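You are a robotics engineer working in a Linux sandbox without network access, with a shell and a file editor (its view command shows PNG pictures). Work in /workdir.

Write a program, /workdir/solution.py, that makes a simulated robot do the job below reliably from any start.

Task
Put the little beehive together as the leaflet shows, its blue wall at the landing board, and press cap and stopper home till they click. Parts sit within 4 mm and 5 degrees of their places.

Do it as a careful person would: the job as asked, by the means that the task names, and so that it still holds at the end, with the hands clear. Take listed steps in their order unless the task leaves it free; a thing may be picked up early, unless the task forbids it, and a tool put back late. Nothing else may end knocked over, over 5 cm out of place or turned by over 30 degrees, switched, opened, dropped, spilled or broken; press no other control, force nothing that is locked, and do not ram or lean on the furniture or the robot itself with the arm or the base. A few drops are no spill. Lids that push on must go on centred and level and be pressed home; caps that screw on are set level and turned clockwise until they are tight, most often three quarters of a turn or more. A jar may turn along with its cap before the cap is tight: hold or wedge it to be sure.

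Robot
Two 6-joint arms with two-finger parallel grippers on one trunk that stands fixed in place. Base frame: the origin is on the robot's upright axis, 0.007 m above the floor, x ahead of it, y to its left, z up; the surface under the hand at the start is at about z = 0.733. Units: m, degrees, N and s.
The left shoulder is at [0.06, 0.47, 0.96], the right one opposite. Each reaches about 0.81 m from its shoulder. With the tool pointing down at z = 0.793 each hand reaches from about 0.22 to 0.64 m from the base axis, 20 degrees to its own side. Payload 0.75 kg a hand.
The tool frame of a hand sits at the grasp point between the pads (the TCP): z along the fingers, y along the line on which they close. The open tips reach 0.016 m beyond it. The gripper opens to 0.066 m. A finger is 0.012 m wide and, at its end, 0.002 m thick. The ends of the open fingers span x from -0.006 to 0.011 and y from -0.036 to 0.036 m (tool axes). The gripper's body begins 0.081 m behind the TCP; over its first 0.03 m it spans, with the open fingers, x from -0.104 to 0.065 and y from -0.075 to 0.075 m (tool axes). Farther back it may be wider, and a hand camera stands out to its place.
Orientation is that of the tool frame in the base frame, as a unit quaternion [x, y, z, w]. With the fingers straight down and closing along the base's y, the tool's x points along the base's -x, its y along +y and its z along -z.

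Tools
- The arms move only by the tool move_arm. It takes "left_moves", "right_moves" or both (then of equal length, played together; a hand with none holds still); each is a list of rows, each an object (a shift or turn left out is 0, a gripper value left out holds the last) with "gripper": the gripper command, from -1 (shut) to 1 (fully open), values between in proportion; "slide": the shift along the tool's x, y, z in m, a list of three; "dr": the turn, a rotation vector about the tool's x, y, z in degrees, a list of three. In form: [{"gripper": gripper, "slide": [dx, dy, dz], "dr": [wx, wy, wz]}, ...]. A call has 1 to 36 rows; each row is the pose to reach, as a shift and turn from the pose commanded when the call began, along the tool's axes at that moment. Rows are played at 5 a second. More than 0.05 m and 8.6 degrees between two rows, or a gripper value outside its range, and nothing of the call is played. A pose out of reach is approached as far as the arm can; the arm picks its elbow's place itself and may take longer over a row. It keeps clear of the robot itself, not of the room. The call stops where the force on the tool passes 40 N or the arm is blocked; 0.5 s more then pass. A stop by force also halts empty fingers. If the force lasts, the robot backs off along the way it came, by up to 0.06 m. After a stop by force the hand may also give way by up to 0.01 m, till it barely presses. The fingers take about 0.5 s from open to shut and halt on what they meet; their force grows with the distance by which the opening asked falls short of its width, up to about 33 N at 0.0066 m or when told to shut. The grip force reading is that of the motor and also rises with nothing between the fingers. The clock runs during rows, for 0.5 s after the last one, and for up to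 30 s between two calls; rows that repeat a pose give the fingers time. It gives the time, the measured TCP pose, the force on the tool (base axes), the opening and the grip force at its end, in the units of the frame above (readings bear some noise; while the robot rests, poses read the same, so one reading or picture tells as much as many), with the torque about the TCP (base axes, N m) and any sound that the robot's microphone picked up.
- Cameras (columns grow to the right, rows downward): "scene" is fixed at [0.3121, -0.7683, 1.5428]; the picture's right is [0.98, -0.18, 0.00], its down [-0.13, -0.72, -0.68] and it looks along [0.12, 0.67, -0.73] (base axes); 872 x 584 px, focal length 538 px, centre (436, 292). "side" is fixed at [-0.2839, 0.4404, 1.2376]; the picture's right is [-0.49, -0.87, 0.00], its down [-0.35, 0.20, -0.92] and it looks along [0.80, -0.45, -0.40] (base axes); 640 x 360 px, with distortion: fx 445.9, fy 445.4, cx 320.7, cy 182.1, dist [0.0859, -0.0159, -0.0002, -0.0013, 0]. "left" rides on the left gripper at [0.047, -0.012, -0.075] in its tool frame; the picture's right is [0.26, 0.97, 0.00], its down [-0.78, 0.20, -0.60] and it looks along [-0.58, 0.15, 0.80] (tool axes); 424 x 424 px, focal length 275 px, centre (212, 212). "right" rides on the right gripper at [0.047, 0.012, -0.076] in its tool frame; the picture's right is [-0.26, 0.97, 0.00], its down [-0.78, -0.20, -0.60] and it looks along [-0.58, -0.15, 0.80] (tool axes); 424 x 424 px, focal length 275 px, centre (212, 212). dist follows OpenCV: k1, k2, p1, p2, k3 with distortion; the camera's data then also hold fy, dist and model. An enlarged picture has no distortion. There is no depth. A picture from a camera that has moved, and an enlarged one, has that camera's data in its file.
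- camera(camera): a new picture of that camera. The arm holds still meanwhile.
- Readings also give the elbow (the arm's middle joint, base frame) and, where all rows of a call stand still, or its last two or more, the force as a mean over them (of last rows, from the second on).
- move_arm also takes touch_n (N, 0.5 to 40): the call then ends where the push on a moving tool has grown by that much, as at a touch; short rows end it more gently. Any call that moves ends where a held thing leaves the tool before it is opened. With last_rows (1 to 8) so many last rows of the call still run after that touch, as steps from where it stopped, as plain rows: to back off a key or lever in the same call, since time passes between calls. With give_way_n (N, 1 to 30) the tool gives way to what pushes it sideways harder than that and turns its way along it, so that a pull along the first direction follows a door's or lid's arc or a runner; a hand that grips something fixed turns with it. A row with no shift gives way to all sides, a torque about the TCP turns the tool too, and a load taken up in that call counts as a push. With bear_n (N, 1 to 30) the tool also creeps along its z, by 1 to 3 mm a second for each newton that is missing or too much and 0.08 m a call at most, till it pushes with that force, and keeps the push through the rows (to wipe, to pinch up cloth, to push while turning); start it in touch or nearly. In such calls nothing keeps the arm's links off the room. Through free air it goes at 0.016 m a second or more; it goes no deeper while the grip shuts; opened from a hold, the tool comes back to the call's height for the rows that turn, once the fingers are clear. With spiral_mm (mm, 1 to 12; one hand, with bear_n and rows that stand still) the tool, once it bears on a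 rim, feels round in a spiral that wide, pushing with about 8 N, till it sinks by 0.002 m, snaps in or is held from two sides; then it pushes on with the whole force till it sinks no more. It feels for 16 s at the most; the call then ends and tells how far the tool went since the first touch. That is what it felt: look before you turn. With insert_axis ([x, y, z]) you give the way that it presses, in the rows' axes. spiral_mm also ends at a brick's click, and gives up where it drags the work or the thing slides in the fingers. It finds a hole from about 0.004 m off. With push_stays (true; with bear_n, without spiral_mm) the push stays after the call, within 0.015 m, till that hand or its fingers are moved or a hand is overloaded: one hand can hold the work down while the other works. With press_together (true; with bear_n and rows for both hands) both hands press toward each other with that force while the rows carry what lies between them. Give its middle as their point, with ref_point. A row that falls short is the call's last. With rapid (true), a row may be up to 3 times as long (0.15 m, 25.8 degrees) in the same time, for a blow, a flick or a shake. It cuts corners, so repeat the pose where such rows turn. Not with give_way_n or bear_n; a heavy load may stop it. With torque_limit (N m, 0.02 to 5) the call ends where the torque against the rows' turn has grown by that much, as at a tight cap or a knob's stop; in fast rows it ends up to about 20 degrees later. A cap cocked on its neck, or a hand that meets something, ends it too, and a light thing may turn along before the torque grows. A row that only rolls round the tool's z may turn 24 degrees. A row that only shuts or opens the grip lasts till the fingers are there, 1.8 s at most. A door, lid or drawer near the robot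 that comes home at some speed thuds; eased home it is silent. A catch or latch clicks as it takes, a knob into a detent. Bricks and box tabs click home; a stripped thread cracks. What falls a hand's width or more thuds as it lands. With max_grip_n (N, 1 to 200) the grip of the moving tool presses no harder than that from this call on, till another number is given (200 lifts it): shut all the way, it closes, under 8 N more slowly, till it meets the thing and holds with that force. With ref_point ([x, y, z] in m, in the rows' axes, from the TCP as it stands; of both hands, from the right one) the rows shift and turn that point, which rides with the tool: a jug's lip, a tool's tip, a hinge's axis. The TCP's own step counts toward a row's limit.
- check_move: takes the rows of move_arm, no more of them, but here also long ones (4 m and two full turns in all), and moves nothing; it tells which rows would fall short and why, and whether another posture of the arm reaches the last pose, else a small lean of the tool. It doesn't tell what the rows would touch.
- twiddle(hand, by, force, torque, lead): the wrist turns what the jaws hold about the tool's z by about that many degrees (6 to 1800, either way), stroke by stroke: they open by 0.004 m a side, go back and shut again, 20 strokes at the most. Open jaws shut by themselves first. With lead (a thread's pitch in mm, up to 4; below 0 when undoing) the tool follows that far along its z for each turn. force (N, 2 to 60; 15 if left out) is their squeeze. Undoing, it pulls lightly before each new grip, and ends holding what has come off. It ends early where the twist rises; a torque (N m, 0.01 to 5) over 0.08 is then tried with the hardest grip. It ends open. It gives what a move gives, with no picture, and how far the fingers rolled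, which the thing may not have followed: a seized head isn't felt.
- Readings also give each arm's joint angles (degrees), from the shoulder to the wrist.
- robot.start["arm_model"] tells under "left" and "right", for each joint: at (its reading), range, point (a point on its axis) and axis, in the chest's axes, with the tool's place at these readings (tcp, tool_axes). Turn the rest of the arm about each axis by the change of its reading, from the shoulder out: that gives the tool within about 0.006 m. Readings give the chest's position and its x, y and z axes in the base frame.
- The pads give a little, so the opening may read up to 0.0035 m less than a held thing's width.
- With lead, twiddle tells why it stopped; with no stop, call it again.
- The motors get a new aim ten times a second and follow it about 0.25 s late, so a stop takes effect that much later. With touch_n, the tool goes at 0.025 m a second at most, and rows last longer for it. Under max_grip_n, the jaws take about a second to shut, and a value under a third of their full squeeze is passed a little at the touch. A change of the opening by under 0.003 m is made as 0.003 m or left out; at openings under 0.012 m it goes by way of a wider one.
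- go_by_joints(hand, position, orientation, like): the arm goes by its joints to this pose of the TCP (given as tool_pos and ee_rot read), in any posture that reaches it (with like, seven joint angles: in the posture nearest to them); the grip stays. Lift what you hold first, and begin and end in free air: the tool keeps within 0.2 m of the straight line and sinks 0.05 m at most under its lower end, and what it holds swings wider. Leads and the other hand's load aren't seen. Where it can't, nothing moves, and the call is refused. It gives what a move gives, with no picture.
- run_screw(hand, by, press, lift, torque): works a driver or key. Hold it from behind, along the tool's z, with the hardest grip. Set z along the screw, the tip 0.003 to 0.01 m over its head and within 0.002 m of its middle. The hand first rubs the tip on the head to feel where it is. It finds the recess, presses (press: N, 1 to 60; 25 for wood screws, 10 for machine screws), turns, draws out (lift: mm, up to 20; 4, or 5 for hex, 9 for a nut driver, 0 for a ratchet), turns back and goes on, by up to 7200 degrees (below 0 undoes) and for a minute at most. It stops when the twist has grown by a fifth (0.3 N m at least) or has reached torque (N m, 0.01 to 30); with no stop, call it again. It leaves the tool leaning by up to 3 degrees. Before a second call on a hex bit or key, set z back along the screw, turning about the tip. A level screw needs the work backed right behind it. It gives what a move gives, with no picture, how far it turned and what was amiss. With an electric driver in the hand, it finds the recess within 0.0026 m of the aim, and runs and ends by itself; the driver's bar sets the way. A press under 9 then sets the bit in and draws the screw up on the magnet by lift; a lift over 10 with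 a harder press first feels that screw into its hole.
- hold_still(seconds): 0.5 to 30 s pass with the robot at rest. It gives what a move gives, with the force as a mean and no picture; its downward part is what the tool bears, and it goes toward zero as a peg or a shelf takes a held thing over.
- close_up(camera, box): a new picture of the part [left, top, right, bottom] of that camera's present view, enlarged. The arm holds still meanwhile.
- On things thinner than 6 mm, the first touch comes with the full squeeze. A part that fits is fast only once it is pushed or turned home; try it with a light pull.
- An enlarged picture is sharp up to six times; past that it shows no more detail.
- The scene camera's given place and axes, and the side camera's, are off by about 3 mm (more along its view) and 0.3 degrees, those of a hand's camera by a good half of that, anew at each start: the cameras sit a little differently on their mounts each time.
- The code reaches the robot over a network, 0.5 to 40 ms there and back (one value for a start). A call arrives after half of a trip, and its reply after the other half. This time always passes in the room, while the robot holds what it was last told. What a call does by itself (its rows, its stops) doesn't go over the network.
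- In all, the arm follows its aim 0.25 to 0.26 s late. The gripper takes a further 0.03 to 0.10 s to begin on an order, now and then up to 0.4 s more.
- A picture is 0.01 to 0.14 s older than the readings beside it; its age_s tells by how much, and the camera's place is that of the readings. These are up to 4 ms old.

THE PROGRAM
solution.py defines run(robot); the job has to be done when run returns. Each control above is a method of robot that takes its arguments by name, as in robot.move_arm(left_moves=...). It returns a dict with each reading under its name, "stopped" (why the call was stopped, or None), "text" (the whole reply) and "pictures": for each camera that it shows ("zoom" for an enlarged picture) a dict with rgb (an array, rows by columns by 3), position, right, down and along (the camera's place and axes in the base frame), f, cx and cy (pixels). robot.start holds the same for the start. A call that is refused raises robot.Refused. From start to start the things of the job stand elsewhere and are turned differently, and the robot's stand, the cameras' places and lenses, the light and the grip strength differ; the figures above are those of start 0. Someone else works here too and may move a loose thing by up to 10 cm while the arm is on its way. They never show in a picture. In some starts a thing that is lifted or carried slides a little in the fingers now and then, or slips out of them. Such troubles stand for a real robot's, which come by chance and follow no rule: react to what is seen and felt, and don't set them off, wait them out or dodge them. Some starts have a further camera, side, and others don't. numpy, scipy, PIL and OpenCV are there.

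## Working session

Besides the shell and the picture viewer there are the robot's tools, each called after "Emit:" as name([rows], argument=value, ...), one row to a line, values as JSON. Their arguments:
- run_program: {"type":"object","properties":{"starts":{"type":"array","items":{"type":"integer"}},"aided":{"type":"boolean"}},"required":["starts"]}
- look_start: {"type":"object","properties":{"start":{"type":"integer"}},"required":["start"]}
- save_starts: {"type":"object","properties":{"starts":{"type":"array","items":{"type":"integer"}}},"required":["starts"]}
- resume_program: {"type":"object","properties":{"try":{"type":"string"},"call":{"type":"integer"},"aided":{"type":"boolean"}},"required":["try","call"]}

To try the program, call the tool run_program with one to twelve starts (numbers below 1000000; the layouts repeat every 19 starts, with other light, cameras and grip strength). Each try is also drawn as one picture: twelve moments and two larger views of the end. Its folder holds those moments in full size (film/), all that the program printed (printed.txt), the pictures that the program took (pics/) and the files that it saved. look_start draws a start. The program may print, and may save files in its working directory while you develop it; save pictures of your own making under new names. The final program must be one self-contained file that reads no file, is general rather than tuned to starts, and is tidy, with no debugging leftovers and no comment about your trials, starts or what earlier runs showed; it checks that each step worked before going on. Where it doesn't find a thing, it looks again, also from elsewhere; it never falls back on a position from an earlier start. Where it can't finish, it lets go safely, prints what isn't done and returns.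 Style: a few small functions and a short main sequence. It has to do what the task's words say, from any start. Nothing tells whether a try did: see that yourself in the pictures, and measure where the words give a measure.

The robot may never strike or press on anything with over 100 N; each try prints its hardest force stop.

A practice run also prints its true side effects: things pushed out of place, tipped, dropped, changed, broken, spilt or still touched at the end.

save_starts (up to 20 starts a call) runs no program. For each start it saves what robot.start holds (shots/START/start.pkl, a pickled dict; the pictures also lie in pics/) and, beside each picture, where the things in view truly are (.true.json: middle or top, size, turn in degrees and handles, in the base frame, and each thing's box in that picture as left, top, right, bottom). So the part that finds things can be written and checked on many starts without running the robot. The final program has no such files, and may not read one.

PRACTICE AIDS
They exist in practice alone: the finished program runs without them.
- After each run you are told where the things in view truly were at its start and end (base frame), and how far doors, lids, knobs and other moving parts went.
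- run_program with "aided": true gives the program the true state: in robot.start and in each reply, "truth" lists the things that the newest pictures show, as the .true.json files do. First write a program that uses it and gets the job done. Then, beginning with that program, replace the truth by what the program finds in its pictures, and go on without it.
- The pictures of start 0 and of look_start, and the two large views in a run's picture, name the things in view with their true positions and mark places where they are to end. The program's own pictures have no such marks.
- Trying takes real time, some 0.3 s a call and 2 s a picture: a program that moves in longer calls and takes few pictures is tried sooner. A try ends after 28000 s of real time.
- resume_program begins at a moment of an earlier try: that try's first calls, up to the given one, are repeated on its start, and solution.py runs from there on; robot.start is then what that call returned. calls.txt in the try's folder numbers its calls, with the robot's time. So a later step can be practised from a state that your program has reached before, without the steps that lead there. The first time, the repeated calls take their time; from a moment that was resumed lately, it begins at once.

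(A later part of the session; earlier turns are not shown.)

```bash
cd /workdir && cat src/d_kinematics.py src/e_arm.py src/g_ways.py
```

```text
# ---------------------------------------------------------------- kinematics

UPPER_ARM, FOREARM, HAND_LENGTH, CRANK = 0.3059, 0.3, 0.1998, 11.31 * DEG
LIMITS = np.array([[-175, -104, 11.31, -175, -105, -175], [175, 70, 178, 175, 126, 175]]) * DEG
STIFFNESS = np.array([75, 265, 230, 45, 50, 15])  # N m per radian


def about(axis, angles):
    """A stack of rotations about one axis."""
    i, j = {"y": (2, 0), "z": (0, 1)}[axis]
    R = np.broadcast_to(np.eye(3), np.shape(angles) + (3, 3)).copy()
    R[..., i, i] = R[..., j, j] = np.cos(angles)
    R[..., j, i] = np.sin(angles)
    R[..., i, j] = -R[..., j, i]
    return R


def forward(shoulder, q):
    """Tool poses, elbows and wrists for a stack of joint angles."""
    q = np.moveaxis(np.asarray(q), -1, 0)
    waist = about("z", q[0])
    elbow = shoulder + UPPER_ARM * (waist @ about("y", q[1] + CRANK))[..., 2]
    forearm = waist @ about("y", q[1] + q[2])
    wrist = elbow + FOREARM * forearm[..., 2]
    T = np.broadcast_to(np.eye(4), q.shape[1:] + (4, 4)).copy()
    T[..., :3, :3] = forearm @ about("z", q[3]) @ about("y", q[4]) @ about("z", q[5])
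    T[..., :3, 3] = wrist + HAND_LENGTH * T[..., :3, 2]
    return T, elbow, wrist


def backward(shoulder, T):
    """Joint angles, elbow up, for a stack of tool poses; an elbow at its limit means out of reach."""
    w = T[..., :3, 3] - HAND_LENGTH * T[..., :3, 2] - shoulder
    span = (w * w).sum(-1)
    bend = np.arccos(np.clip((span - UPPER_ARM ** 2 - FOREARM ** 2) / (2 * UPPER_ARM * FOREARM), -1, 1))
    q0 = np.arctan2(w[..., 1], w[..., 0])
    q1 = (np.arctan2(np.hypot(w[..., 0], w[..., 1]), w[..., 2]) - CRANK
          - np.arctan2(FOREARM * np.sin(bend), UPPER_ARM + FOREARM * np.cos(bend)))
    R = np.swapaxes(about("z", q0) @ about("y", q1 + bend + CRANK), -1, -2) @ T[..., :3, :3]
    return np.stack([q0, q1, bend + CRANK, np.arctan2(R[..., 1, 2], R[..., 0, 2]),
                     np.arccos(np.clip(R[..., 2, 2], -1, 1)), np.arctan2(R[..., 2, 1], -R[..., 2, 0])], -1)


def jacobian(shoulder, q):
    T = forward(shoulder, np.vstack([q, q + 1e-5 * np.eye(6)]))[0]
    return np.array([offset(T[0], moved) for moved in T[1:]]).T / 1e-5


def strain(q):
    """How awkward postures are; infinite for those that the arm cannot or should not take."""
    d = q / DEG
    allowed = (((q > LIMITS[0] + 3 * DEG) & (q < LIMITS[1] - 3 * DEG)).all(-1) & (d[..., 1] > -20) & (d[..., 2] > 29)
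               & (d[..., 2] < 162) & (d[..., 4] > 15) & (np.abs(d[..., 3]) < 135) & (np.abs(d[..., 0]) < 110))
    cost = ((np.maximum(55 - d[..., 2], 0) / 20) ** 2 + (np.maximum(35 - d[..., 4], 0) / 15) ** 2
            + (np.maximum(d[..., 1] - 60, 0) / 6) ** 2 + (np.maximum(d[..., 4] - 112, 0) / 8) ** 2
            + (np.maximum(np.abs(d[..., 5]) - 155, 0) / 12) ** 2 + (d[..., 3] / 200) ** 2 + (d[..., 5] / 400) ** 2)
    return np.where(allowed, cost, np.inf)


def shoulder_torque(shoulder, q, weight):
    """What the shoulder bears (N m) at these postures with a weight in the hand."""
    T, elbow, wrist = forward(shoulder, q)
    return np.linalg.norm((np.stack([elbow, wrist, T[..., :3, 3]], -2) - shoulder)[..., :2], axis=-1) @ [10, 8, 4 + weight]


def burden(shoulder, q, weight):
    """How hard it is to raise the arm from these postures with a weight in the hand."""
    return np.interp(shoulder_torque(shoulder, q, weight), (11.3, 11.8, 12.05, 13), (0, 1.5, 10, 40)) * (weight > 2)


# ---------------------------------------------------------------- the robot's own shape (millimetres)

def finger_tip(sign, half_gap, paint):
    sections = ((16.5, (-1.9, 8.0), (0, 1.3)), (-27.5, (-17.6, 16.8), (4.3, 21.1)))
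    return Solid([(x, sign * (half_gap + y), z) for z, xs, ys in sections for x in xs for y in ys], paint)


def finger_root(sign, half_gap):
    sections = ((-27, (-18, 17), (4, 21.5)), (-45, (-24, 28), (5, 25)), (-72, (-20, 22), (5, 25)))
    return Solid([(x, sign * (half_gap + y), z) for z, xs, ys in sections for x in xs for y in ys], "robot")


OPEN_FINGERS = Shape([part for s in (-1, 1) for part in (finger_tip(s, 33, "black"), finger_root(s, 33))])
FINGERS = {s: Shape([finger_tip(s, 0, "robot"), finger_root(s, 0)]) for s in (-1, 1)}
PALM = Shape([box(18, 76, (-100, -73), "robot"), box((-38, 22), 40, (-225, -100), "robot"),
              box((18, 65), 22, (-95, -70), "robot"), box((-114, -38), 25, (-135, -90), "robot")])
LINK = Shape([box(30, 30, (-30, 330), "robot")])
PINCH, LENS = np.array([3.0, 0.0, 15.0]), np.array([47.0, 0.0, -75.0])
FINGER_BALLS = np.array([(x, y, z, r) for z, r, y, xs in (
    (15, 1.5, 0.9, (-0.5, 6.5)), (10, 2, 2.4, (-2, 7)), (4, 3, 4.1, (-3.5, 2, 7.5)), (-3, 4, 6, (-5, 1.5, 8)),
    (-11, 6, 8.2, (-6, 1, 8)), (-21, 8, 11, (-8, 8)), (-33, 11, 13.5, (-10, 10)), (-47, 13, 15, (-14, 0, 16)),
    (-64, 14, 15, (-9, 9))) for x in xs])
PALM_BALLS = np.array([(0, y, -87, 24) for y in range(-63, 64, 21)] + [
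    (32, 0, -86, 22), (52, -11, -82, 18), (52, 11, -82, 18), (-10, 0, -120, 42), (-8, 0, -160, 48), (0, 0, -200, 52),
    (-55, 0, -118, 24), (-82, -8, -114, 27), (-82, 8, -114, 27), (-97, -8, -108, 26), (-97, 8, -108, 26)])


def hand_balls(gap):
    """Balls (x, y, z, radius) that cover the hand, in the tool frame, for one finger gap or for each of many."""
    finger = FINGER_BALLS + np.multiply.outer(gap, [[0, 0.5, 0, 0]])
    palm = np.broadcast_to(PALM_BALLS, np.shape(gap) + PALM_BALLS.shape)
    return np.concatenate([finger, finger * [1, -1, 1, 1], palm], -2) * MM


def placed(T, balls):
    """Balls carried to each of a stack of poses."""
    centres = balls[..., :3] @ np.swapaxes(T[..., :3, :3], -1, -2) + T[..., None, :3, 3]
    return np.concatenate([centres, np.broadcast_to(balls[..., 3:], centres.shape[:-1] + (1,))], -1)


def arm_balls(shoulder, q, hand):
    """Balls that cover the whole arm, for a stack of postures."""
    T, elbow, wrist = forward(shoulder, q)
    share = np.linspace(0, 0.85, 6)[:, None]
    links = np.concatenate([elbow[:, None] + share * (end - elbow)[:, None] for end in (wrist, shoulder)], 1)
    return np.concatenate([placed(T, hand), np.concatenate([links, np.full_like(links[..., :1], 0.045)], -1)], 1)


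def room(balls, bodies, enough=0.05):
    """For each set of balls, the least distance to the bodies."""
    flat = balls.reshape(-1, 4).T.copy()
    least = np.full(flat.shape[1], enough)
    for body in bodies:
        shape = body.shape
        local = body.T[:3, :3].T @ (flat[:3] - body.middle[:, None])
        near = np.nonzero((np.abs(local) - (shape.high - shape.middle)[:, None]).max(0) < flat[3] + enough)[0]
        local, radius, best = local.take(near, 1), flat[3, near], least[near]
        for middle, half in shape.blocks if len(near) else ():
            d = np.abs(local - (middle - shape.middle)[:, None]) - half[:, None]
            best = np.minimum(best, np.sqrt((np.maximum(d, 0) ** 2).sum(0)) + np.minimum(d.max(0), 0) - radius)
        least[near] = best
    return least.reshape(balls.shape[:-1]).min(-1)


def room_between(a, b):
    """The least distance between sets of balls."""
    p, q = a[..., :3], b[..., :3]
    square = (p * p).sum(-1)[..., :, None] + (q * q).sum(-1)[..., None, :] - 2 * p @ np.swapaxes(q, -1, -2)
    return (np.sqrt(np.abs(square)) - a[..., :, None, 3] - b[..., None, :, 3]).min((-1, -2))
# ---------------------------------------------------------------- one arm

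class Friction:
    """A joint rests anywhere in a band about its command; this keeps track of the bands' middles and half widths."""

    HALF = np.array([0.1, 0.8, 0.3, 0.2, 0.2, 0.2]) * DEG
    DRIFT = np.array([[0.08, 0.2, 0.25, 0.15, 0.2, 0.1], [0.01, 0.07, 0.04, 0.02, 0.02, 0.02]]).T * DEG

    def __init__(self):
        self.bands = np.c_[np.zeros(6), self.HALF]
        self.covariance = np.eye(2) * np.c_[np.full(6, DEG), self.HALF / 2][:, None] ** 2

    def lag(self, sense, torque):
        """How far the joints trail their commands, when they turn forward (1), back (-1) or are to rest (0).

        The shoulder's band sinks and widens with the torque on it.
        """
        sag = 0.157 * (torque - 4) - 0.069 * (torque - 7) * sense[1]
        return self.bands[:, 0] - sense * self.bands[:, 1] + np.eye(6)[1] * sag * DEG

    def learn(self, sense, miss, went):
        self.covariance += np.eye(2) * self.DRIFT[:, None] ** 2 * (0.02 + np.abs(went[:5]).max() / (30 * DEG))
        stuck = sense * went < 0.06 * DEG
        miss = np.clip(miss, -1.5 * DEG, 1.5 * DEG) - stuck * sense * self.HALF / 8
        for j in np.nonzero(sense)[0]:
            row = np.array([1, -sense[j]])
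            gain = self.covariance[j] @ row / (row @ self.covariance[j] @ row + (0.08 * DEG) ** 2)
            self.bands[j] += gain * miss[j]
            self.covariance[j] -= np.outer(gain, row @ self.covariance[j]) * (not stuck[j])
        self.bands[:, 1] = np.clip(self.bands[:, 1], 0, 2.5 * self.HALF)


def last_command(poses, text):
    """Where the command has got to on its way through some poses, by what the robot tells of a row that fell short."""
    if not (short := re.search(r"\(row (\d+):.*?short by ([\d.]+) m and ([\d.]+) degrees", text)):
        return poses[-1]
    goal, before, missing = poses[int(short[1])], poses[int(short[1]) - 1], np.array([float(short[2]) / MM, float(short[3])])
    return min(line(goal, before, 0.5, 0.1), key=lambda T: np.abs(missing - apart(T, goal)).sum())


class Arm:
    """Moves one hand to true poses, allowing for joint friction and for the errors of the readings."""

    LOCAL = np.r_[[0.6 * MM] * 3, [0.2 * DEG] * 3] ** 2
    PRIOR = np.r_[np.array([0.5, 0.8, 0.8, 1.5, 1.5, 1.2, 0.4, 0.4, 0.4, 0.4, 0.7, 0.3, 0.3, 0.3, 0.15, 0.15]) * DEG,
                  [8 * MM] * 3, [0.6 * MM] * 3] ** 2

    def __init__(self, robot, side):
        start = robot.start
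        self.robot, self.side = robot, side
        self.origin = start["chest position"] + np.array(start["arm_model"][side]["point"][1]) @ start["chest axes"]
        self.errors, self.covariance = np.zeros(28), np.diag(np.r_[self.LOCAL, self.PRIOR])
        self.friction, self.short = Friction(), np.zeros(6)  # by how much the joints last fell short while in touch
        self.held, self.hold = None, None  # the part in the hand, and the tool's pose in that part's frame
        self.clicked = self.thudded = self.shut = False
        self.note(start)
        self.aim = self.read
        view = View(start["pictures"][side])
        fit([view], [Body("fingers", OPEN_FINGERS, self.read)], [Play([view], spread(2, 0.2))], limits=(18, 9, 4), spacing=3)
        self.view, self.mount = view, inv(self.read) @ view.T

    @property
    def shoulder(self):
        return self.origin + self.errors[22:25]

    @property
    def load(self):
        return HEFT.get(self.held.name, 0) if self.held else 0

    @property
    def lens(self):
        self.view.T = self.T @ self.mount
        return self.view

    def note(self, reply):
        self.read = pose(reply[self.side + "_tool_pos"], Rotation.from_quat(reply[self.side + "_ee_rot"]).as_matrix())
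        self.q = backward(self.origin, self.read)
        self.gap = reply[self.side + "_finger_gap"] / MM
        self.force = np.array(reply[self.side + "_wrist_force"])
        self.T, self.moved = nudged(self.read, self.effects(self.q) @ self.errors), True
        if self.held:
            self.held.T = self.T @ inv(self.hold)

    def listen(self, reply):
        self.clicked |= "snap" in reply["text"] or "click" in reply["text"]
        self.thudded |= "thud" in reply["text"]

    def effects(self, q):
        """How each kind of error moves the tool: a local one, joint zeros and gains, base and tool."""
        T, J = forward(self.shoulder, q)[0], jacobian(self.shoulder, q)
        lean = np.vstack([np.cross(np.eye(3), T[:3, 3] - self.shoulder).T, np.eye(3)])
        tool = np.kron(np.eye(2), T[:3, :3])
        return np.hstack([np.eye(6), J, J * (q - [0, 0.5, 1.2, 0, 1.2, 0]), lean[:, :2], tool[:, 3:5],
                          np.eye(6)[:, :3], tool[:, :3]])

    def play(self, riders):
        """The play of the hand's pose, for the views and bodies that ride on it."""
        self.covariance[:6, :6] += np.diag(self.LOCAL) / 2
        A = self.effects(self.q)
        return Play(riders, np.linalg.cholesky(A @ self.covariance @ A.T), self.T[:3, 3])

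    def learn(self, play):
        """Takes in where the pictures have put that play."""
        A, before = self.effects(self.q), play.basis @ play.basis.T
        gain = self.covariance @ A.T @ inv(before)
        self.errors += gain @ (offset(self.read, nudged(self.T, play.basis @ play.amount)) - A @ self.errors)
        self.covariance -= gain @ (before - play.doubt) @ gain.T
        self.T, self.moved = nudged(self.read, A @ self.errors), False

    def joints_for(self, T):
        """The joint readings at which the hand truly has this pose."""
        q = backward(self.shoulder, T)
        for _ in range(2):
            q = backward(self.origin, nudged(T, -self.effects(q) @ self.errors))
        return q

    def send(self, aims, gap=None):
        """Plays commanded poses and sets the finger gap near their end."""
        for done in range(0, len(aims), 36):
            chunk = np.array(aims[done:done + 36])
            rows = [{"slide": D[:3, 3].tolist(), "dr": (rotvec(D[:3, :3]) / DEG).tolist()} for D in inv(self.aim) @ chunk]
            if gap is not None and done + 36 >= len(aims):
                rows[-3:][0]["gripper"] = float(np.clip(gap / 33 - 1, -1, 1))
                self.shut = gap == 0
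            reply = self.robot.move_arm(**{self.side + "_moves": rows})
            self.note(reply)
            self.listen(reply)
            self.aim = self.read if reply["stopped"] else last_command([self.aim, *chunk], reply["text"])
            if reply["stopped"] or np.greater(apart(self.aim, chunk[-1]), (8, 2)).any():
                raise Trouble(reply["stopped"] or f"the {self.side} hand falls short")

    def follow(self, postures, gap=None, free=True):
        """Goes through joint postures, each joint led by the lag that its friction causes."""
        before, mark, sense, aims, ordered = self.q, self.q, np.zeros(6), [self.aim], backward(self.origin, self.aim)
        for q in postures:
            moves = np.abs(q - mark) > 0.01 * DEG
            sense, mark = np.where(moves, np.sign(q - mark), sense), np.where(moves, q, mark)
            lag = self.friction.lag(sense, shoulder_torque(self.origin, q, self.load))
            last, ordered = ordered, np.clip(q - lag, LIMITS[0] + DEG, LIMITS[1])
            rows = int(abs(np.log(ordered[2] / last[2])) / 0.08) + 1  # a stretched elbow that bends fast reads as a blow
            for T in forward(self.origin, np.linspace(last, ordered, rows + 1)[1:])[0]:
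                aims += line(aims[-1], T, 48, 8.3)
        if apart(*aims[-2:])[0] < 2:  # the motors pass over so small a step unless the hand rolls as well
            aims.insert(-1, aims[-1] @ turn("z", -0.55 * (sense[5] or 1)))
        self.send(aims[1:], gap)
        keep = np.exp(-np.abs(self.q - before).max() / (40 * DEG))
        self.errors[:6] *= keep
        self.covariance[:6] *= keep
        self.covariance[:, :6] *= keep
        self.covariance[:6, :6] += np.diag(self.LOCAL) * (1 - keep ** 2)
        self.short = np.clip(postures[-1] - self.q, -DEG, DEG) * (not free)
        if free and np.linalg.norm(self.force) > 20 and apart(self.read, forward(self.origin, postures[-1])[0])[0] > 20:
            raise Trouble(f"the {self.side} hand has met something")
        if free:
            self.friction.learn(sense, self.q - ordered - lag, self.q - before)

    def glide(self, T, step=15, gap=None, free=True):
        """Moves in a straight line, by so many millimetres a row."""
        self.follow([self.joints_for(P) for P in line(self.T, T, step, 5)], gap, free)

    def lever(self, q):
        """How the finger tips move with each joint."""
        J = jacobian(self.shoulder, q)
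        return J[:3] + np.cross(J[3:].T, forward(self.shoulder, q)[0][:3, :3] @ PINCH * MM).T

    def haul(self, tools, force, lead=0):
        """Goes through tool poses with the joints led so far that the finger tips push with a force, and eases off.

        Gives by how much the joints still fell short.
        """
        postures = [self.joints_for(T) for a, b in zip([self.T, *tools], tools) for T in line(a, b, 6, 3)]
        postures += postures[-1:] * max(5 - len(postures), 1)
        self.follow([q + min((k + 1) / 4, 1) * (lead + force @ self.lever(q) / STIFFNESS) for k, q in enumerate(postures)], free=False)
        log('   hauled', force, 'read', self.force, 'gap', self.gap, 'short', offset(self.T, tools[-1]) * SC)
        short = postures[-1] - self.q
        self.ease()
        return short

    def ease(self):
        """Stops pressing on what the hand touches."""
        self.follow([self.q], free=False)

    def settle(self, T, points, slack, tries=12, free=True):
        """Creeps up on a pose till these points of the tool frame lie within the slack (mm, base axes)."""
        slack, goal = np.broadcast_to(slack, 3) * MM, apply(T, points)
        for attempt in range(tries + 1):
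            now = apply(self.T, points)
            miss = (goal - now) / slack
            if np.linalg.norm(miss, axis=1).max() < 1 + 0.08 * attempt or attempt == tries:
                break
            J = jacobian(self.shoulder, self.q)
            rows = np.vstack([(J[:3] + np.cross(J[3:].T, p - self.T[:3, 3]).T) / slack[:, None] for p in now])
            rows = np.vstack([rows / np.sqrt(len(now)), J[3:] / (0.6 * DEG)])
            want = np.r_[miss.ravel() / np.sqrt(len(now)), offset(self.T, T)[3:] / (0.6 * DEG)]
            self.follow([self.q + self.short + self.fewest_joints(rows, want)], free=free)
        return np.linalg.norm(miss, axis=1).max()

    def fewest_joints(self, rows, want):
        """The joint step that best meets rows @ step = want, given that each joint that moves scatters."""
        best, scatter = (np.inf, None), (rows ** 2).sum(0) * (0.05 * DEG) ** 2
        for used in map(np.array, list(itertools.product((False, True), repeat=6))[1:]):
            A, step = rows[:, used], np.zeros(6)
            step[used] = np.linalg.solve(A.T @ A + np.eye(used.sum()) / (6 * DEG) ** 2, A.T @ want)
            cost = ((rows @ step - want) ** 2).sum() + scatter[used].sum()
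            best = min(best, (cost, step), key=first)
        return best[1]

    def grip(self, gap):
        self.send([self.aim] * 2, gap)

    def bodies(self):
        """The arm as solids that hide things from the cameras."""
        _, elbow, wrist = forward(self.shoulder, self.q)
        waist = about("z", self.q[0])
        return [*(Body("finger", FINGERS[s], self.T @ shift(y=s * self.gap / 2)) for s in (-1, 1)),
                Body("palm", PALM, self.T),
                Body("forearm", LINK, pose(elbow, waist @ about("y", self.q[1] + self.q[2]))),
                Body("upper arm", LINK, pose(self.shoulder, waist @ about("y", self.q[1] + CRANK)))]

    def balls(self, postures=None, gap=None):
        """Balls that cover the arm and its load."""
        hand = hand_balls(self.gap if gap is None else gap)
        if self.held:
            hand = np.vstack([hand, placed(inv(self.hold), self.held.shape.balls)])
        return arm_balls(self.shoulder, backward(self.shoulder, self.T[None]) if postures is None else postures, hand)
# ---------------------------------------------------------------- ways through free air

def joint_way(arm, start, end):
    """Postures from one to another, a row apart, easing in and out."""
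    T = forward(arm.shoulder, np.linspace(start, end, 7))[0]
    rows = int(6 * max(max(mm / 28, degrees / 5.5) for mm, degrees in map(apart, T, T[1:]))) + 2
    share = np.cumsum(np.minimum(np.minimum(np.arange(rows), np.arange(rows)[::-1]) + 1, 3))
    return start + np.outer(share / share[-1], end - start)


def clearance(bench, arm, postures, gap=None, left_out=()):
    """The room that an arm and its load have at each posture."""
    balls = arm.balls(postures, gap)
    return np.minimum(room(balls, bench.obstacles(*left_out)), room_between(balls, bench.other(arm).balls()))


def detours(random):
    """Ways to leave a tool pose: up or back at first, then at random."""
    for up, back in ((0, 0), (50, 0), (0, 60), (120, 0), (80, 80), (-60, 0)):
        yield 0, lambda T: shift(z=up) @ T @ shift(z=-back)
    for _ in range(250):
        twist = spread(45, 14) @ random.normal(size=6) * random.uniform(0.2, 1.5)
        yield random.random(), lambda T: shift(z=25) @ nudged(T, twist) @ shift(z=-15)


def free_way(arm, start, end, clear, random):
    """Postures that link two others by clear stretches, grown from both ends."""
    outs, ins = [[start]], [[end]]
    for share, leave in detours(random):
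        for ways, opposite in ((outs, ins), (ins, outs)):
            way = ways[int(share * len(ways))]
            q = backward(arm.shoulder, leave(forward(arm.shoulder, way[-1])[0]))
            if not np.allclose(q, way[-1]):
                if not (np.isfinite(strain(q)) and clear(way[-1], q)):
                    continue
                ways.append(way := [*way, q])
            for rest in sorted(opposite, key=lambda other: np.abs(other[-1] - q).sum())[:4]:
                if clear(q, rest[-1]):
                    whole = way + rest[::-1] if ways is outs else rest + way[::-1]
                    for k in range(len(whole) - 2, 0, -1):
                        if clear(whole[k - 1], whole[k + 1]):
                            del whole[k]
                    return whole[1:]
    raise Trouble(f"the {arm.side} arm has no free way")


def wend(bench, arm, T, gap=None):
    """Takes a hand to a pose by a way that keeps clear of everything."""
    start, end = backward(arm.shoulder, np.array([arm.T, T]))
    at_ends = np.r_[clearance(bench, arm, start[None]), clearance(bench, arm, end[None])]
    overhang = bench.overhang(arm.balls(np.array([start, end]))).max() + 25 * MM
    load = lambda *postures: burden(arm.shoulder, postures, arm.load).max()

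    def clear(a, b):
        postures = np.linspace(a, b, 2 * len(joint_way(arm, a, b)))
        if bench.overhang(arm.balls(postures)).max() > overhang or load(*postures) > load(start, end) + 1:
            return False
        gone = np.linalg.norm(forward(arm.shoulder, postures)[0][:, None, :3, 3] - [arm.T[:3, 3], T[:3, 3]], axis=2)
        return (clearance(bench, arm, postures) > np.minimum((at_ends - 3 * MM + 0.06 * gone).min(1), 22 * MM)).all()

    stations = [arm.q, *(arm.joints_for(forward(arm.shoulder, q)[0]) for q in free_way(arm, start, end, clear, bench.random))]
    arm.follow(np.vstack([joint_way(arm, a, b) for a, b in zip(stations, stations[1:])]), gap)


def park(bench, arm, *coming):
    """Folds an arm out of the other's way and of its coming postures; the camera faces the table, and a load stays over it."""
    other, outward = bench.other(arm), np.sign(arm.shoulder[1])
    posture = np.array([-22, 12, 72, 0, 85, 0] if arm.held else [-66 * outward, -13, 103, 0, 72, 0])
    postures = (posture + outward * np.outer((0, 18, 36, 55), np.eye(6)[0])) * DEG
    spare = room_between(arm.balls(postures), other.balls(np.array([other.q, *coming])).reshape(-1, 4))
    posture = postures[np.argmax(np.minimum(spare, 40 * MM))]
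    if np.abs(arm.q - posture).max() > 10 * DEG:
        wend(bench, arm, forward(arm.shoulder, posture)[0])


def travel(bench, arm, T, gap=None):
    """Takes a hand to a pose; the other arm, if idle, makes room for it to work there."""
    other, coming = bench.other(arm), backward(arm.shoulder, np.array([T, T @ shift(z=50), shift(z=50) @ T, shift(z=100) @ T]))
    if not other.held and room_between(arm.balls(coming), other.balls()).min() < 30 * MM:
        park(bench, other, *coming)
    wend(bench, arm, T, gap)
```

```bash
cd /workdir && cat src/f_bench.py src/i_grasps.py; grep -n "TRUNK" src/*.py
```

```text
# ---------------------------------------------------------------- what stands where

TRUNK = Body("trunk", Shape([box((-220, 183), 625, (768, 835), "robot")]), np.eye(4))
TABLE = Shape([box((0, 1200), 1200, (-150, 0), "mat")])

CELL = 4 * MM
GROUND = np.moveaxis(np.mgrid[0:300, -250:250, 0:1][..., 0], 0, -1) * CELL


def cells(points):
    """The rows and columns of points on the map of the table."""
    index = np.rint((points[..., :2] - GROUND[0, 0, :2]) / CELL).astype(np.int32)
    return tuple(np.moveaxis(np.clip(index, 0, np.array(GROUND.shape[:2], np.int32) - 1), -1, 0))


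def footprint(shape, poses):
    """A map of what the shape covers at any of these poses."""
    covered = np.zeros(GROUND.shape[:2], np.uint8)
    for T in poses:
        cv2.fillConvexPoly(covered, cv2.convexHull(np.column_stack(cells(apply(T, shape.corners))[::-1])), 1)
    return covered > 0


def distances(covered):
    """A map of the distance to the covered cells in millimetres, negative within them."""
    away = lambda area: cv2.distanceTransform(np.uint8(~area), cv2.DIST_L2, 5).clip(0, 999) * CELL / MM
    return away(covered) - away(~covered)


def outline(shape, T):
    """Points of a shape's frame, as balls of no size, round what it covers of the table in this attitude."""
    points = apply(T, shape.corners)
    corners = points[cv2.convexHull(np.float32(points[:, :2]), returnPoints=False)[:, 0]]
    sides = [np.linspace(a, b, int(np.linalg.norm(b - a) / (15 * MM)) + 2)[1:] for a, b in zip(corners, np.roll(corners, 1, 0))]
    return np.float32(np.pad(apply(inv(T), np.vstack(sides)), ((0, 0), (0, 1))))


def pooled(supports):
    shares, counts = np.transpose(list(supports))
    return shares @ counts / max(counts.sum(), 1), counts.sum()


def astray(support):
    """Whether pictures that should show a body fail to."""
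    share, count = support
    return count > 30 and share < np.interp(count, (30, 200), (0.09, 0.19))


def racked(body):
    """Whether this is a wall in its rack, where it may lean either way."""
    return isinstance(body.base, Body) and body.base.name == "wall rack"


def leaning(wall, degrees):
    """The pose of a wall that leans so far in its pocket of the rack."""
    seat = min((wall.base.T @ T for _, T in STOCK["wall rack"]), key=lambda T: apart(T, wall.T)[0])
    return seat @ shift(z=7) @ turn("x", degrees) @ shift(z=-7)


def lean_of(wall):
    return rotvec((inv(leaning(wall, 0)) @ wall.T)[:3, :3])[0] / DEG


class Bench:
    """The robot, its cameras and all that is known of the things on the table."""

    def __init__(self, robot):
        self.robot, self.side = robot, "scene"
        self.arms = [Arm(robot, "left"), Arm(robot, "right")]
        self.lens = View(robot.start["pictures"]["scene"])
        self.table, self.level_doubt = Body("table", TABLE, shift(z=740)), 7
        self.bodies, self.lost, self.random = [], [], np.random.default_rng(0)
        self.urgency = 1  # how much it is worth to draw things nearer
        self.wary = True  # whether to stop for a thing that shows poorly
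        self.mat, self.rim = np.zeros(GROUND.shape[:2], bool), np.zeros((1, 2), np.int32)
        self.beyond = distances(~self.mat)

    def named(self, name):
        return [body for body in self.bodies if body.name == name]

    @property
    def floor(self):
        if not self.named("floor"):
            raise Trouble("the hive's floor is not to be seen")
        return self.named("floor")[0]

    def other(self, arm):
        return self.arms[arm is self.arms[0]]

    def resting(self, *left_out):
        return [body for body in self.bodies if body.base not in self.arms and body not in left_out]

    def loose(self):
        """The parts that lie by themselves on the table."""
        return [body for body in self.bodies if not body.base and body.name not in STANDS]

    def obstacles(self, *left_out):
        return [TRUNK, self.table, *self.resting(*left_out)]

    def group(self, base):
        return [base, *(body for body in self.bodies if body.base is base)]

    def lose(self, body):
        """Forgets where a body is, with all that it bears."""
        body.base, body.fallen = None, body.name not in STANDS
        self.lost.append(self.group(body))
        self.bodies = [other for other in self.bodies if other not in self.lost[-1]]

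    def shoot(self, owner, points=None):
        """A new picture by an arm's camera or by the fixed one, enlarged to the points if any are given."""
        lens = owner.lens
        if points is None:
            reply = self.robot.camera(camera=owner.side)
        else:
            pixels = np.clip(lens.project(points)[0], 0, lens.size)
            half = lens.size / 2 * np.clip(((np.ptp(pixels, axis=0) + 30) / lens.size).max(), 0.17, 0.95)
            middle = np.clip((pixels.min(0) + pixels.max(0)) / 2, half, lens.size - half)
            reply = self.robot.close_up(camera=owner.side, box=[int(round(v)) for v in (*(middle - half), *(middle + half))])
        for arm in self.arms:
            arm.listen(reply)
        return View(reply["pictures"][owner.side if points is None else "zoom"], lens, self.limbs())

    def leeway(self, body, scale=1.0):
        """The play of a body on what bears it."""
        if body.base in self.arms:
            hand = body.base.T
            return Play([body], spread((2, 0.7, 2), (3, 3, 1), hand) * scale, apply(hand, PINCH * MM))
        if body.base:
            lean = 0.7 if body.base.name == "floor" else 2
            return Play([body], spread(0.7, (lean, lean, 0.7)) * scale, body.T[:3, 3])
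        if body.T[2, 2] < 0.99:
            return Play([body], spread((2, 2, 1), 2) * scale, body.middle)
        return Play(self.group(body), spread((1.2, 1.2, 0.4 / np.sqrt(scale)), (0, 0, 0.06 / body.shape.radius)) * scale)

    def limbs(self):
        return [TRUNK, *(limb for arm in self.arms for limb in arm.bodies())]

    def glance(self, owner):
        """A wide view, its camera set right by the known things in it."""
        view = self.shoot(owner)
        if owner is not self:
            play = owner.play([view, *self.group(owner)[1:]])
            fit([view], self.resting(), [play], self.group(owner)[1:], (70, 36, 14, 6))
            owner.learn(play)
        return view

    def chart(self, view):
        """Notes where a view shows the bare mat."""
        pixels, depth = view.project(GROUND + self.table.T[:3, 3])
        bare = (view.paints(pixels)[..., 0] > 0.3) & view.shows(pixels) & (depth > 0.1)
        self.mat |= cv2.medianBlur(np.uint8(bare), 7) > 0
        patches = cv2.findContours(np.uint8(self.mat), cv2.RETR_EXTERNAL, cv2.CHAIN_APPROX_SIMPLE)[0]
        self.rim = cv2.convexHull(max(patches, key=cv2.contourArea, default=self.rim))
        corners = np.vstack([self.rim[:, 0], np.column_stack(cells(TRUNK.corners)[::-1])])
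        self.beyond = distances(cv2.fillConvexPoly(np.zeros_like(self.mat, np.uint8), cv2.convexHull(corners), 1) > 0)

    def overhang(self, balls):
        """How far each set of balls sticks out beyond the table and the trunk, where the room's walls may be."""
        return (self.beyond[cells(balls)] * MM + balls[..., 3]).max(-1, initial=0)

    def mat_room(self):
        """A map of the distance to where the table ends, or to where something stands that is no part of the job."""
        reach = cv2.getStructuringElement(cv2.MORPH_ELLIPSE, (35, 35))
        return distances(cv2.morphologyEx(np.uint8(self.mat), cv2.MORPH_CLOSE, reach) == 0)

    def on_table(self, point):
        in_trunk = (np.abs(point) < TRUNK.shape.high - 35 * MM)[:2].all()
        return cv2.pointPolygonTest(self.rim, np.float32(cells(point)[::-1]), True) * CELL > -35 * MM and not in_trunk

    def cameras_on(self, points):
        """The cameras that have a free sight of some of these points."""
        points = np.vstack([points, (points + points.mean(0)) / 2, points.mean(0)])
        for owner in (*self.arms, self):
            pixels, depth = owner.lens.project(points)
            if (owner.lens.shows(pixels) & (depth < trace(owner.lens, pixels, self.limbs())[0])).mean() > 0.15:
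                yield owner

    def refit(self, views, shown, guesses, scale, seats=()):
        """Fits some bodies as one, from each guessed pose of the first and snugly in each seat; gives the best fit's merit and play."""
        part, hidden, found = shown[0], [body for body in self.bodies if body not in shown], []
        for T, leeway, favour in [*((T, scale, 1) for T in guesses), *((T, 0.7, 1.08) for T in seats)]:
            move(self.group(part), T)
            play = self.leeway(part, leeway)
            share, count = pooled(fit(views, shown, [play], hidden, (int(40 * leeway), int(min(20 * leeway + 10, 30)), 12)).values())
            found.append((favour * share * count / (count + 20) - 0.08 * min(apart(T, guesses[0])[1] / 80, 1) ** 2, part.T, play))
        merit, T, play = max(found, key=first)
        move(self.group(part), T)
        return merit, play

    def refit_lean(self, views, wall, *guesses):
        self.refit(views, [wall], [*guesses, *(leaning(wall, degrees) for degrees in (-8, 0, 8))], 1)

    def refit_rack(self, views, group, guesses, scale, _):
        """Fits the wall rack by its base first, and again as a whole; in between, each wall finds its own lean."""
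        before, found = [body.T for body in group], []
        for shown in (group[:1], group):
            self.refit(views, shown, guesses, 2.3 * scale)
            for wall in group[1:]:
                self.refit_lean(views, wall)
                wall.T = leaning(wall, lean_of(wall))
            found.append((*self.refit(views, group, [group[0].T], 2.3 * scale), [body.T for body in group]))
            arrange(group, before)
        merit, play, poses = max(found, key=first)
        arrange(group, poses)
        return merit, play

    def look(self, part, points=None, scale=1.0, guesses=(), seats=()):
        """Sets hands and bodies right by new pictures, enlarged on the part or the points; gives their support."""
        points = part.corners if points is None else points
        hidden = lambda shown: [body for body in self.bodies if body not in shown]
        views, plays, still = [], {}, self.resting()
        for owner in self.cameras_on(points):
            new = [self.shoot(owner, points)]
            if owner is self:
                plays[owner] = Play(new, spread(2, 0.15), points.mean(0))
            else:
                new = [self.shoot(owner)] + new if owner.moved else new
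                plays[owner] = owner.play(new + self.group(owner)[1:])
            fit(new[:1], still, [plays[owner]], hidden(still), (16, 6))
            views += new
        if not views:
            return {body: (0.0, 0) for body in self.bodies}
        grounds = [self.leeway(body) for body in still if not body.base and body is not part]
        firm = [body for body in still if not racked(body)]
        fit(views, firm, grounds, hidden(firm), (8,), 9)
        refit = self.refit_rack if part.name == "wall rack" and scale > 2 else self.refit
        own = refit(views, self.group(part), guesses or [part.T], scale, seats)[1]
        support = fit(views, self.bodies, [own, *plays.values(), *grounds], limits=(8,))
        for wall in filter(racked, still):
            if support[wall][0] < 0.28 and support[wall][1] > 60:
                self.refit_lean(views, wall, *[wall.T] * (wall is part))
        support = fit(views, self.bodies, [own, *plays.values(), *grounds], limits=(5,))
        for arm in self.arms:
            if arm in plays:
                arm.learn(plays[arm])
            if arm.held:
                arm.hold = inv(arm.held.T) @ arm.T
        return {body: pooled(map(support.get, self.group(body))) for body in support}
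# ---------------------------------------------------------------- choosing grasps

LIFT, HOVER = 24, 12
HAND_OVER_COST = 3.0
CLOSING = {"x": [turn("z", 90)], "y": [np.eye(4)], "z": [turn("x", 90)], "round": [turn("z", a) for a in range(0, 180, 30)]}


class Grasps:
    """All the ways to pinch a shape: tool poses in its frame, with the widths between the fingers."""

    def __init__(self, name):
        options = [(shift(*point) @ axes, turn("y", tilt) @ turn("z", flip) @ shift(*-PINCH), width, price)
                   for pinches, price in ((PINCHES, 0), (SHALLOW_PINCHES, 4))
                   for axis, width, points in pinches.get(name, ()) for point in points for axes in CLOSING[axis]
                   for tilt in range(0, 360, 15) for flip in (0, 180)]
        at, tool, width, price = map(np.array, zip(*options))
        self.model = Body(name, SHAPES[name], np.eye(4))
        free = self.fits(at @ tool, width)
        self.at, self.tool, self.width, self.price = at[free], tool[free], width[free], price[free]
        self.T = self.at @ self.tool

    def fits(self, tools, widths):
        return room(placed(tools, hand_balls(widths + 4)), [self.model]) > 0.4 * MM

    def askew(self, degrees):
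        """The same grasps with the fingers leaning against the faces that they pinch."""
        tools = self.tool.copy()
        tools[:, 1, 3] -= 6 * MM * tools[:, 2, 2] * np.sin(degrees * DEG)
        return self.at @ turn("x", degrees) @ tools

    @functools.cache
    def spans(self, degrees):
        """The widths that leaning fingers have to get round; infinite where they would reach too deep."""
        spans = np.full(len(self.T), np.inf)
        for extra in range(15, -1, -3):
            spans = np.where(self.fits(self.askew(degrees), self.width + extra), self.width + extra, spans)
        return np.where((self.width > 0) | (degrees == 0), spans, np.inf)

    def beside(self, hold, width):
        """The cost of each grasp as a second one, while another hand has this hold."""
        coarse = np.r_[0, 1, 5, 8, 11, 13:22, 22, 23, 27, 30, 33, 35:len(hand_balls(0))]
        if not hasattr(self, "balls"):
            self.balls = placed(self.T, hand_balls(self.width + 12)[:, coarse]).astype(np.float32)
        gap = room_between(placed(hold, hand_balls(width + 12)[coarse]).astype(np.float32), self.balls) / MM
        facing = np.maximum(-self.T[:, :3, 2] @ hold[:3, 2], 0)
        return np.where(gap > 6, (np.maximum(18 - gap, 0) / 9) ** 2 + 2 * facing ** 2 + self.price, np.inf)

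    def slippage_cost(self, hold):
        """The cost of a hold for having crept away from the places that are good to pinch."""
        away = np.linalg.norm(self.at[:, :3, 3] - apply(hold, PINCH * MM), axis=1).min() / MM
        return min(0.5 * max(away - 3, 0) ** 2, 12)

    def pairs(self):
        return np.array([self.beside(T, width) for T, width in zip(self.T, self.width)])


grasps_of = functools.cache(Grasps)


def twist_cost(part, holds, tools):
    """How hard its weight twists a part between the fingers."""
    lever = (inv(holds) @ np.r_[part.shape.centre, 1])[..., :3] - PINCH * MM
    torque = np.cross(lever, tools[..., 2, :3]) * HEFT.get(part.name, 0.15)
    return ((torque / [0.12, 0.05, 0.12]) ** 2).sum(-1)


def miss_cost(part):
    """The cost of each grasp for being like one that has failed on this part."""
    holds = grasps_of(part.name).T
    return sum(5 * np.exp(-(((holds - miss) * [1.5, 1.5, 1.5, 40]) ** 2).sum((1, 2))) for miss in part.misses)


def nearness_cost(balls, bodies):
    """The cost of each set of balls for coming near the bodies."""
    spare = room(balls * [1, 1, 1, 1.1], bodies, 8 * MM) / MM
    return np.where(spare > -1.5, ((8 - spare) / 4.5) ** 2, np.inf)


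def tightness(bench, arm, part, tools, gaps, lifted=False):
    """The cost of stacks of tool poses (way point, grasp): for strain, and for coming near other things."""
    q = backward(arm.shoulder, tools)
    cost = strain(q).max(0) + np.where(np.ptp(q, axis=0).max(1) < 80 * DEG, 0, np.inf)
    k = np.nonzero(np.isfinite(cost))[0]
    if len(k):
        cost[k] += burden(arm.shoulder, q[:, k], lifted * HEFT.get(part.name, 0)).max(0)
        hands = hand_balls(gaps[k])
        balls = np.array([arm_balls(arm.shoulder, postures[k], hands) for postures in q])
        cost[k] += (nearness_cost(balls, bench.obstacles(part)) + np.interp(bench.overhang(balls), (0.02, 0.1), (0, 2))).max(0)
    return cost


def leans(part):
    """By how much the fingers may lean against the faces that they pinch, each with its cost."""
    if racked(part):  # a wall that is cocked in its pocket would lift the rack along
        return [(degrees, (degrees / 10) ** 2) for degrees in sorted(range(-21, 22, 3), key=abs) if abs(lean_of(part) + degrees) < 10.5]
    most = 35 if part.name in ("wall rack", "roof") else 10 if part.T[2, 2] > 0.99 else 25
    return [(degrees, (degrees / 8) ** 2) for degrees in sorted(range(-most, most + 1, 5), key=abs)]


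def pick_costs(bench, arm, part, lift=LIFT, options=None):
    """For each grasp the cost of taking the part with it, and by how much the fingers have to lean."""
    grasps = grasps_of(part.name)
    cost, lean = np.full(len(grasps.T), np.inf), np.zeros(len(grasps.T))
    for degrees, price in options or leans(part):
        k = np.nonzero((cost > price + 2) & (grasps.spans(degrees) < 60))[0]
        tools = part.T @ grasps.askew(degrees)[k]
        way = np.array([tools, tools @ shift(z=-20), tools @ shift(z=-50), shift(z=lift) @ tools])
        new = tightness(bench, arm, part, way, grasps.spans(degrees)[k] + 8, lift > 0) + price
        new += twist_cost(part, grasps.T[k], tools) * (lift > 0) + 0.5 * (1 + tools[:, 2, 2])
        lean[k], cost[k] = np.where(new < cost[k], degrees, lean[k]), np.minimum(new, cost[k])
    return cost + grasps.price + miss_cost(part), lean


def least_pick_cost(bench, part):
    return min(pick_costs(bench, arm, part)[0].min() for arm in bench.arms)


def face_arms(bench, part):
    """Takes a round part that is hard to get at as turned the way that suits its grasps best."""
    if PINCHES[part.name][0][0] == "round" and not part.base and least_pick_cost(bench, part) > 3:
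        found = []
        for part.T in [part.T @ turn("z", degrees) for degrees in range(0, 90, 6)]:
            found.append((least_pick_cost(bench, part), part.T))
        part.T = min(found, key=first)[1]


def slant_cost(part, holds, seat):
    """How ill these holds suit pushing the part straight down into its seat."""
    tools = seat @ holds
    aside = (tools @ np.r_[PINCH * MM, 1])[:, :2] - apply(seat, part.shape.middle)[:2]
    blind = ("slide" in part.name) & ((holds @ np.r_[LENS * MM, 1])[:, 1] > -20 * MM)  # the wall would hide the rails
    return 6 * (1 + tools[:, 2, 2]) + (aside ** 2).sum(1) / (25 * MM) ** 2 + twist_cost(part, holds, tools) + 7 * blind


def place_costs(bench, arm, part, place, holds, widths):
    """For each hold the cost of setting the part in its place, and the best of the place's equal seats."""
    costs = []
    for seat in place.poses():
        tools = shift(z=place.drop) @ seat @ holds
        cost = slant_cost(part, holds, seat) * (1 if place.base else 0.2)
        k = np.nonzero(cost < 12)[0]
        rise = place.entry - place.drop
        way = np.array([tools, tools @ shift(z=-30), shift(z=rise / 2) @ tools, shift(z=rise + HOVER) @ tools,
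                        shift(z=place.entry + HOVER) @ seat @ place.stand_off @ holds])
        cost[cost >= 12] = np.inf
        cost[k] += tightness(bench, arm, part, way[:, k], widths[k] + 5, True)
        costs.append(cost)
    return np.min(costs, 0), np.argmin(costs, 0)


def onward_costs(bench, part, place, hand_overs):
    """For each arm and grasp the cost of getting the part to its place with at most so many hand-overs."""
    grasps = grasps_of(part.name)
    direct = {arm: place_costs(bench, arm, part, place, grasps.T, grasps.width)[0] for arm in bench.arms}
    costs = direct
    for _ in range(hand_overs):
        costs = {arm: np.minimum(direct[arm], HAND_OVER_COST + (grasps.pairs + costs[bench.other(arm)]).min(1))
                 for arm in bench.arms}
    return costs


def hand_attitudes(tilts, step):
    """Attitudes of a tool that leans from straight down by these angles, to all sides and rolled all round."""
    return np.array([turn("z", yaw) @ turn("y", 180 - tilt) @ turn("z", roll - yaw)
                     for tilt in tilts for yaw in range(0, 360, step if tilt else 360) for roll in range(0, 360, step)])


@functools.cache
def meeting_poses():
    """Poses of a tool between the shoulders, high over the table."""
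    attitudes = hand_attitudes((0, 22, 45, 68, 90), 30)
    return np.vstack([pose(position) @ attitudes for position in grid((0.33, 0.42, 0.5), (-0.1, 0, 0.1), (0.98, 1.08))])


def plan_meeting(bench, giver, onward):
    """The taker's best grasp for a hand-over, with the pose at which the giver holds the part out."""
    part, taker = giver.held, bench.other(giver)
    grasps, best = grasps_of(part.name), (np.inf, None, None)
    giving = strain(backward(giver.shoulder, meeting_poses())) + twist_cost(part, giver.hold, meeting_poses())
    middles = meeting_poses() @ inv(giver.hold) @ np.r_[part.shape.middle, 1]
    giving += np.interp(bench.mat_room()[cells(middles)], (0, 80), (2.5, 0)) + 3 * np.maximum(middles[:, 2] - 0.9, 0)
    tools, giving = meeting_poses()[giving < 6], giving[giving < 6]
    costs = grasps.beside(giver.hold, giver.gap) + onward + miss_cost(part)
    for k in np.argsort(costs)[:40]:
        if costs[k] + 0.5 >= best[0]:
            break
        takes = tools @ inv(giver.hold) @ grasps.T[k]
        q = backward(taker.shoulder, np.array([takes, takes @ shift(z=-55)]))
        total = costs[k] + giving + strain(q).max(0) + twist_cost(part, grasps.T[k], takes)
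        total += 0.3 * strain(backward(giver.shoulder, tools @ shift(z=-45))) + 99 * (np.ptp(q, axis=0).max(1) > 1)
        few = np.argsort(total)[:12]
        a = giver.balls(backward(giver.shoulder, tools[few]))
        b = taker.balls(q[0, few], grasps.width[k])
        free = (room(np.hstack([a, b]), bench.obstacles()) > 0.03) & (room_between(a[:, -12:], b[:, -12:]) > 0.03)
        for j in few[free][:1]:
            best = min(best, (total[j], k, tools[j]), key=first)
    if best[0] > 90:
        part.misses.append(giver.hold)
        raise Trouble(f"the {part.name} cannot be passed to the other hand")
    return best[1:]


class Place:
    """Where a part goes: one of several equal seats, on the hive's floor or on the table.

    Heights over the seat (mm): at entry the part reaches the hive, at mouth the fit gets close, at drop it is let go.
    """

    def __init__(self, name, seats, entry, mouth=0, drop=0, clicks=False):
        self.name, self.seats, self.entry, self.mouth, self.drop, self.clicks = name, seats, entry, mouth, drop, clicks
        slide = "slide" in name  # a slide comes down well clear of its wall, and then with its foot along it
        self.stand_off, self.lean = shift(y=-14 * slide), shift(y=0.6 * slide) @ turn("x", 1.5 * slide)
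        self.base, self.part = None, None  # the floor that it is on, and the part that has been set in it
        corners = SHAPES[name].corners
        self.feet = corners[np.abs(corners[:, 2] / MM - (76.4 if name in ("feeder", "frame") else 0)) < 1]

    def poses(self):
        return [seat if self.base is None else self.base.T @ seat for seat in self.seats]

    def holds(self, part):
        """Whether the part sits in one of the seats; a round one may be turned any way, and the slab is loose in its feeder."""
        axes, slack = slice(2 if len(self.seats) > 2 else 0, 3), (9 if self.name == "slab" else 3.8) * MM
        return any(np.linalg.norm(apply(seat, part.shape.middle) - part.middle) < slack
                   and (apply(part.T, self.feet) - apply(seat, self.feet))[:, 2].max() < 1.1 * slack
                   and np.linalg.norm((seat - part.T)[:3, axes], axis=0).max() < 4.8 * DEG for seat in self.poses())


def ways(count, seat):
    return [seat @ turn("z", 360 * k / count) for k in range(count)]


FRONT, BACK = shift(0, -63, 30), shift(0, 63, 30) @ turn("z", 180)
LEAFLET = [
    Place("white wall", [BACK], 105, 105), Place("blue wall", [FRONT], 105, 105),
    *(Place("end wall", ways(2, shift(x, 0, 30) @ turn("z", 90)), 105, 105) for x in (-101, 101)),
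    Place("yellow slide", [FRONT @ shift(y=-5.5)], 48, 48, drop=28),
    Place("green slide", [BACK @ shift(y=-5.5)], 48, 48, drop=28),
    Place("feeder", ways(2, shift(70, 0, 40.4)), 95, 18.6),
    Place("slab", ways(2, shift(70, 0, 43.4)), 82, 82, drop=18),
    *(Place("frame", ways(2, shift(x, 0, 40.4)), 95, 18.6) for x in (-70, 35, -35, 0)),
    Place("crown board", [shift(0, 0, 125.4)], 10, 10),
    Place("cage", ways(12, shift(-17.5, 0, 78.6)), 52, 52),
    Place("stopper", ways(12, shift(70, 0, 125.4)), 4.7, 4.7, clicks=True),
    Place("cap", ways(12, shift(-17.5, 0, 141)), 8, 8, clicks=True),
    Place("roof", ways(2, shift(0, 0, 122.5)), 32.5, 12.5),
]
src/f_bench.py:3:TRUNK = Body("trunk", Shape([box((-220, 183), 625, (768, 835), "robot")]), np.eye(4))
src/f_bench.py:98:        return [TRUNK, self.table, *self.resting(*left_out)]
src/f_bench.py:136:        return [TRUNK, *(limb for arm in self.arms for limb in arm.bodies())]
src/f_bench.py:154:        corners = np.vstack([self.rim[:, 0], np.column_stack(cells(TRUNK.corners)[::-1])])
src/f_bench.py:167:        in_trunk = (np.abs(point) < TRUNK.shape.high - 35 * MM)[:2].all()
src/j_handling.py:94:    if arm.held and (under := TRUNK.shape.high - arm.held.corners.min(0))[::2].min() > 0:
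src/k_dragging.py:245:        obstacles, alike = [TRUNK, *bench.resting(*bench.group(ground), *loose)], filter(handles[choice[end]].like, handles)
```

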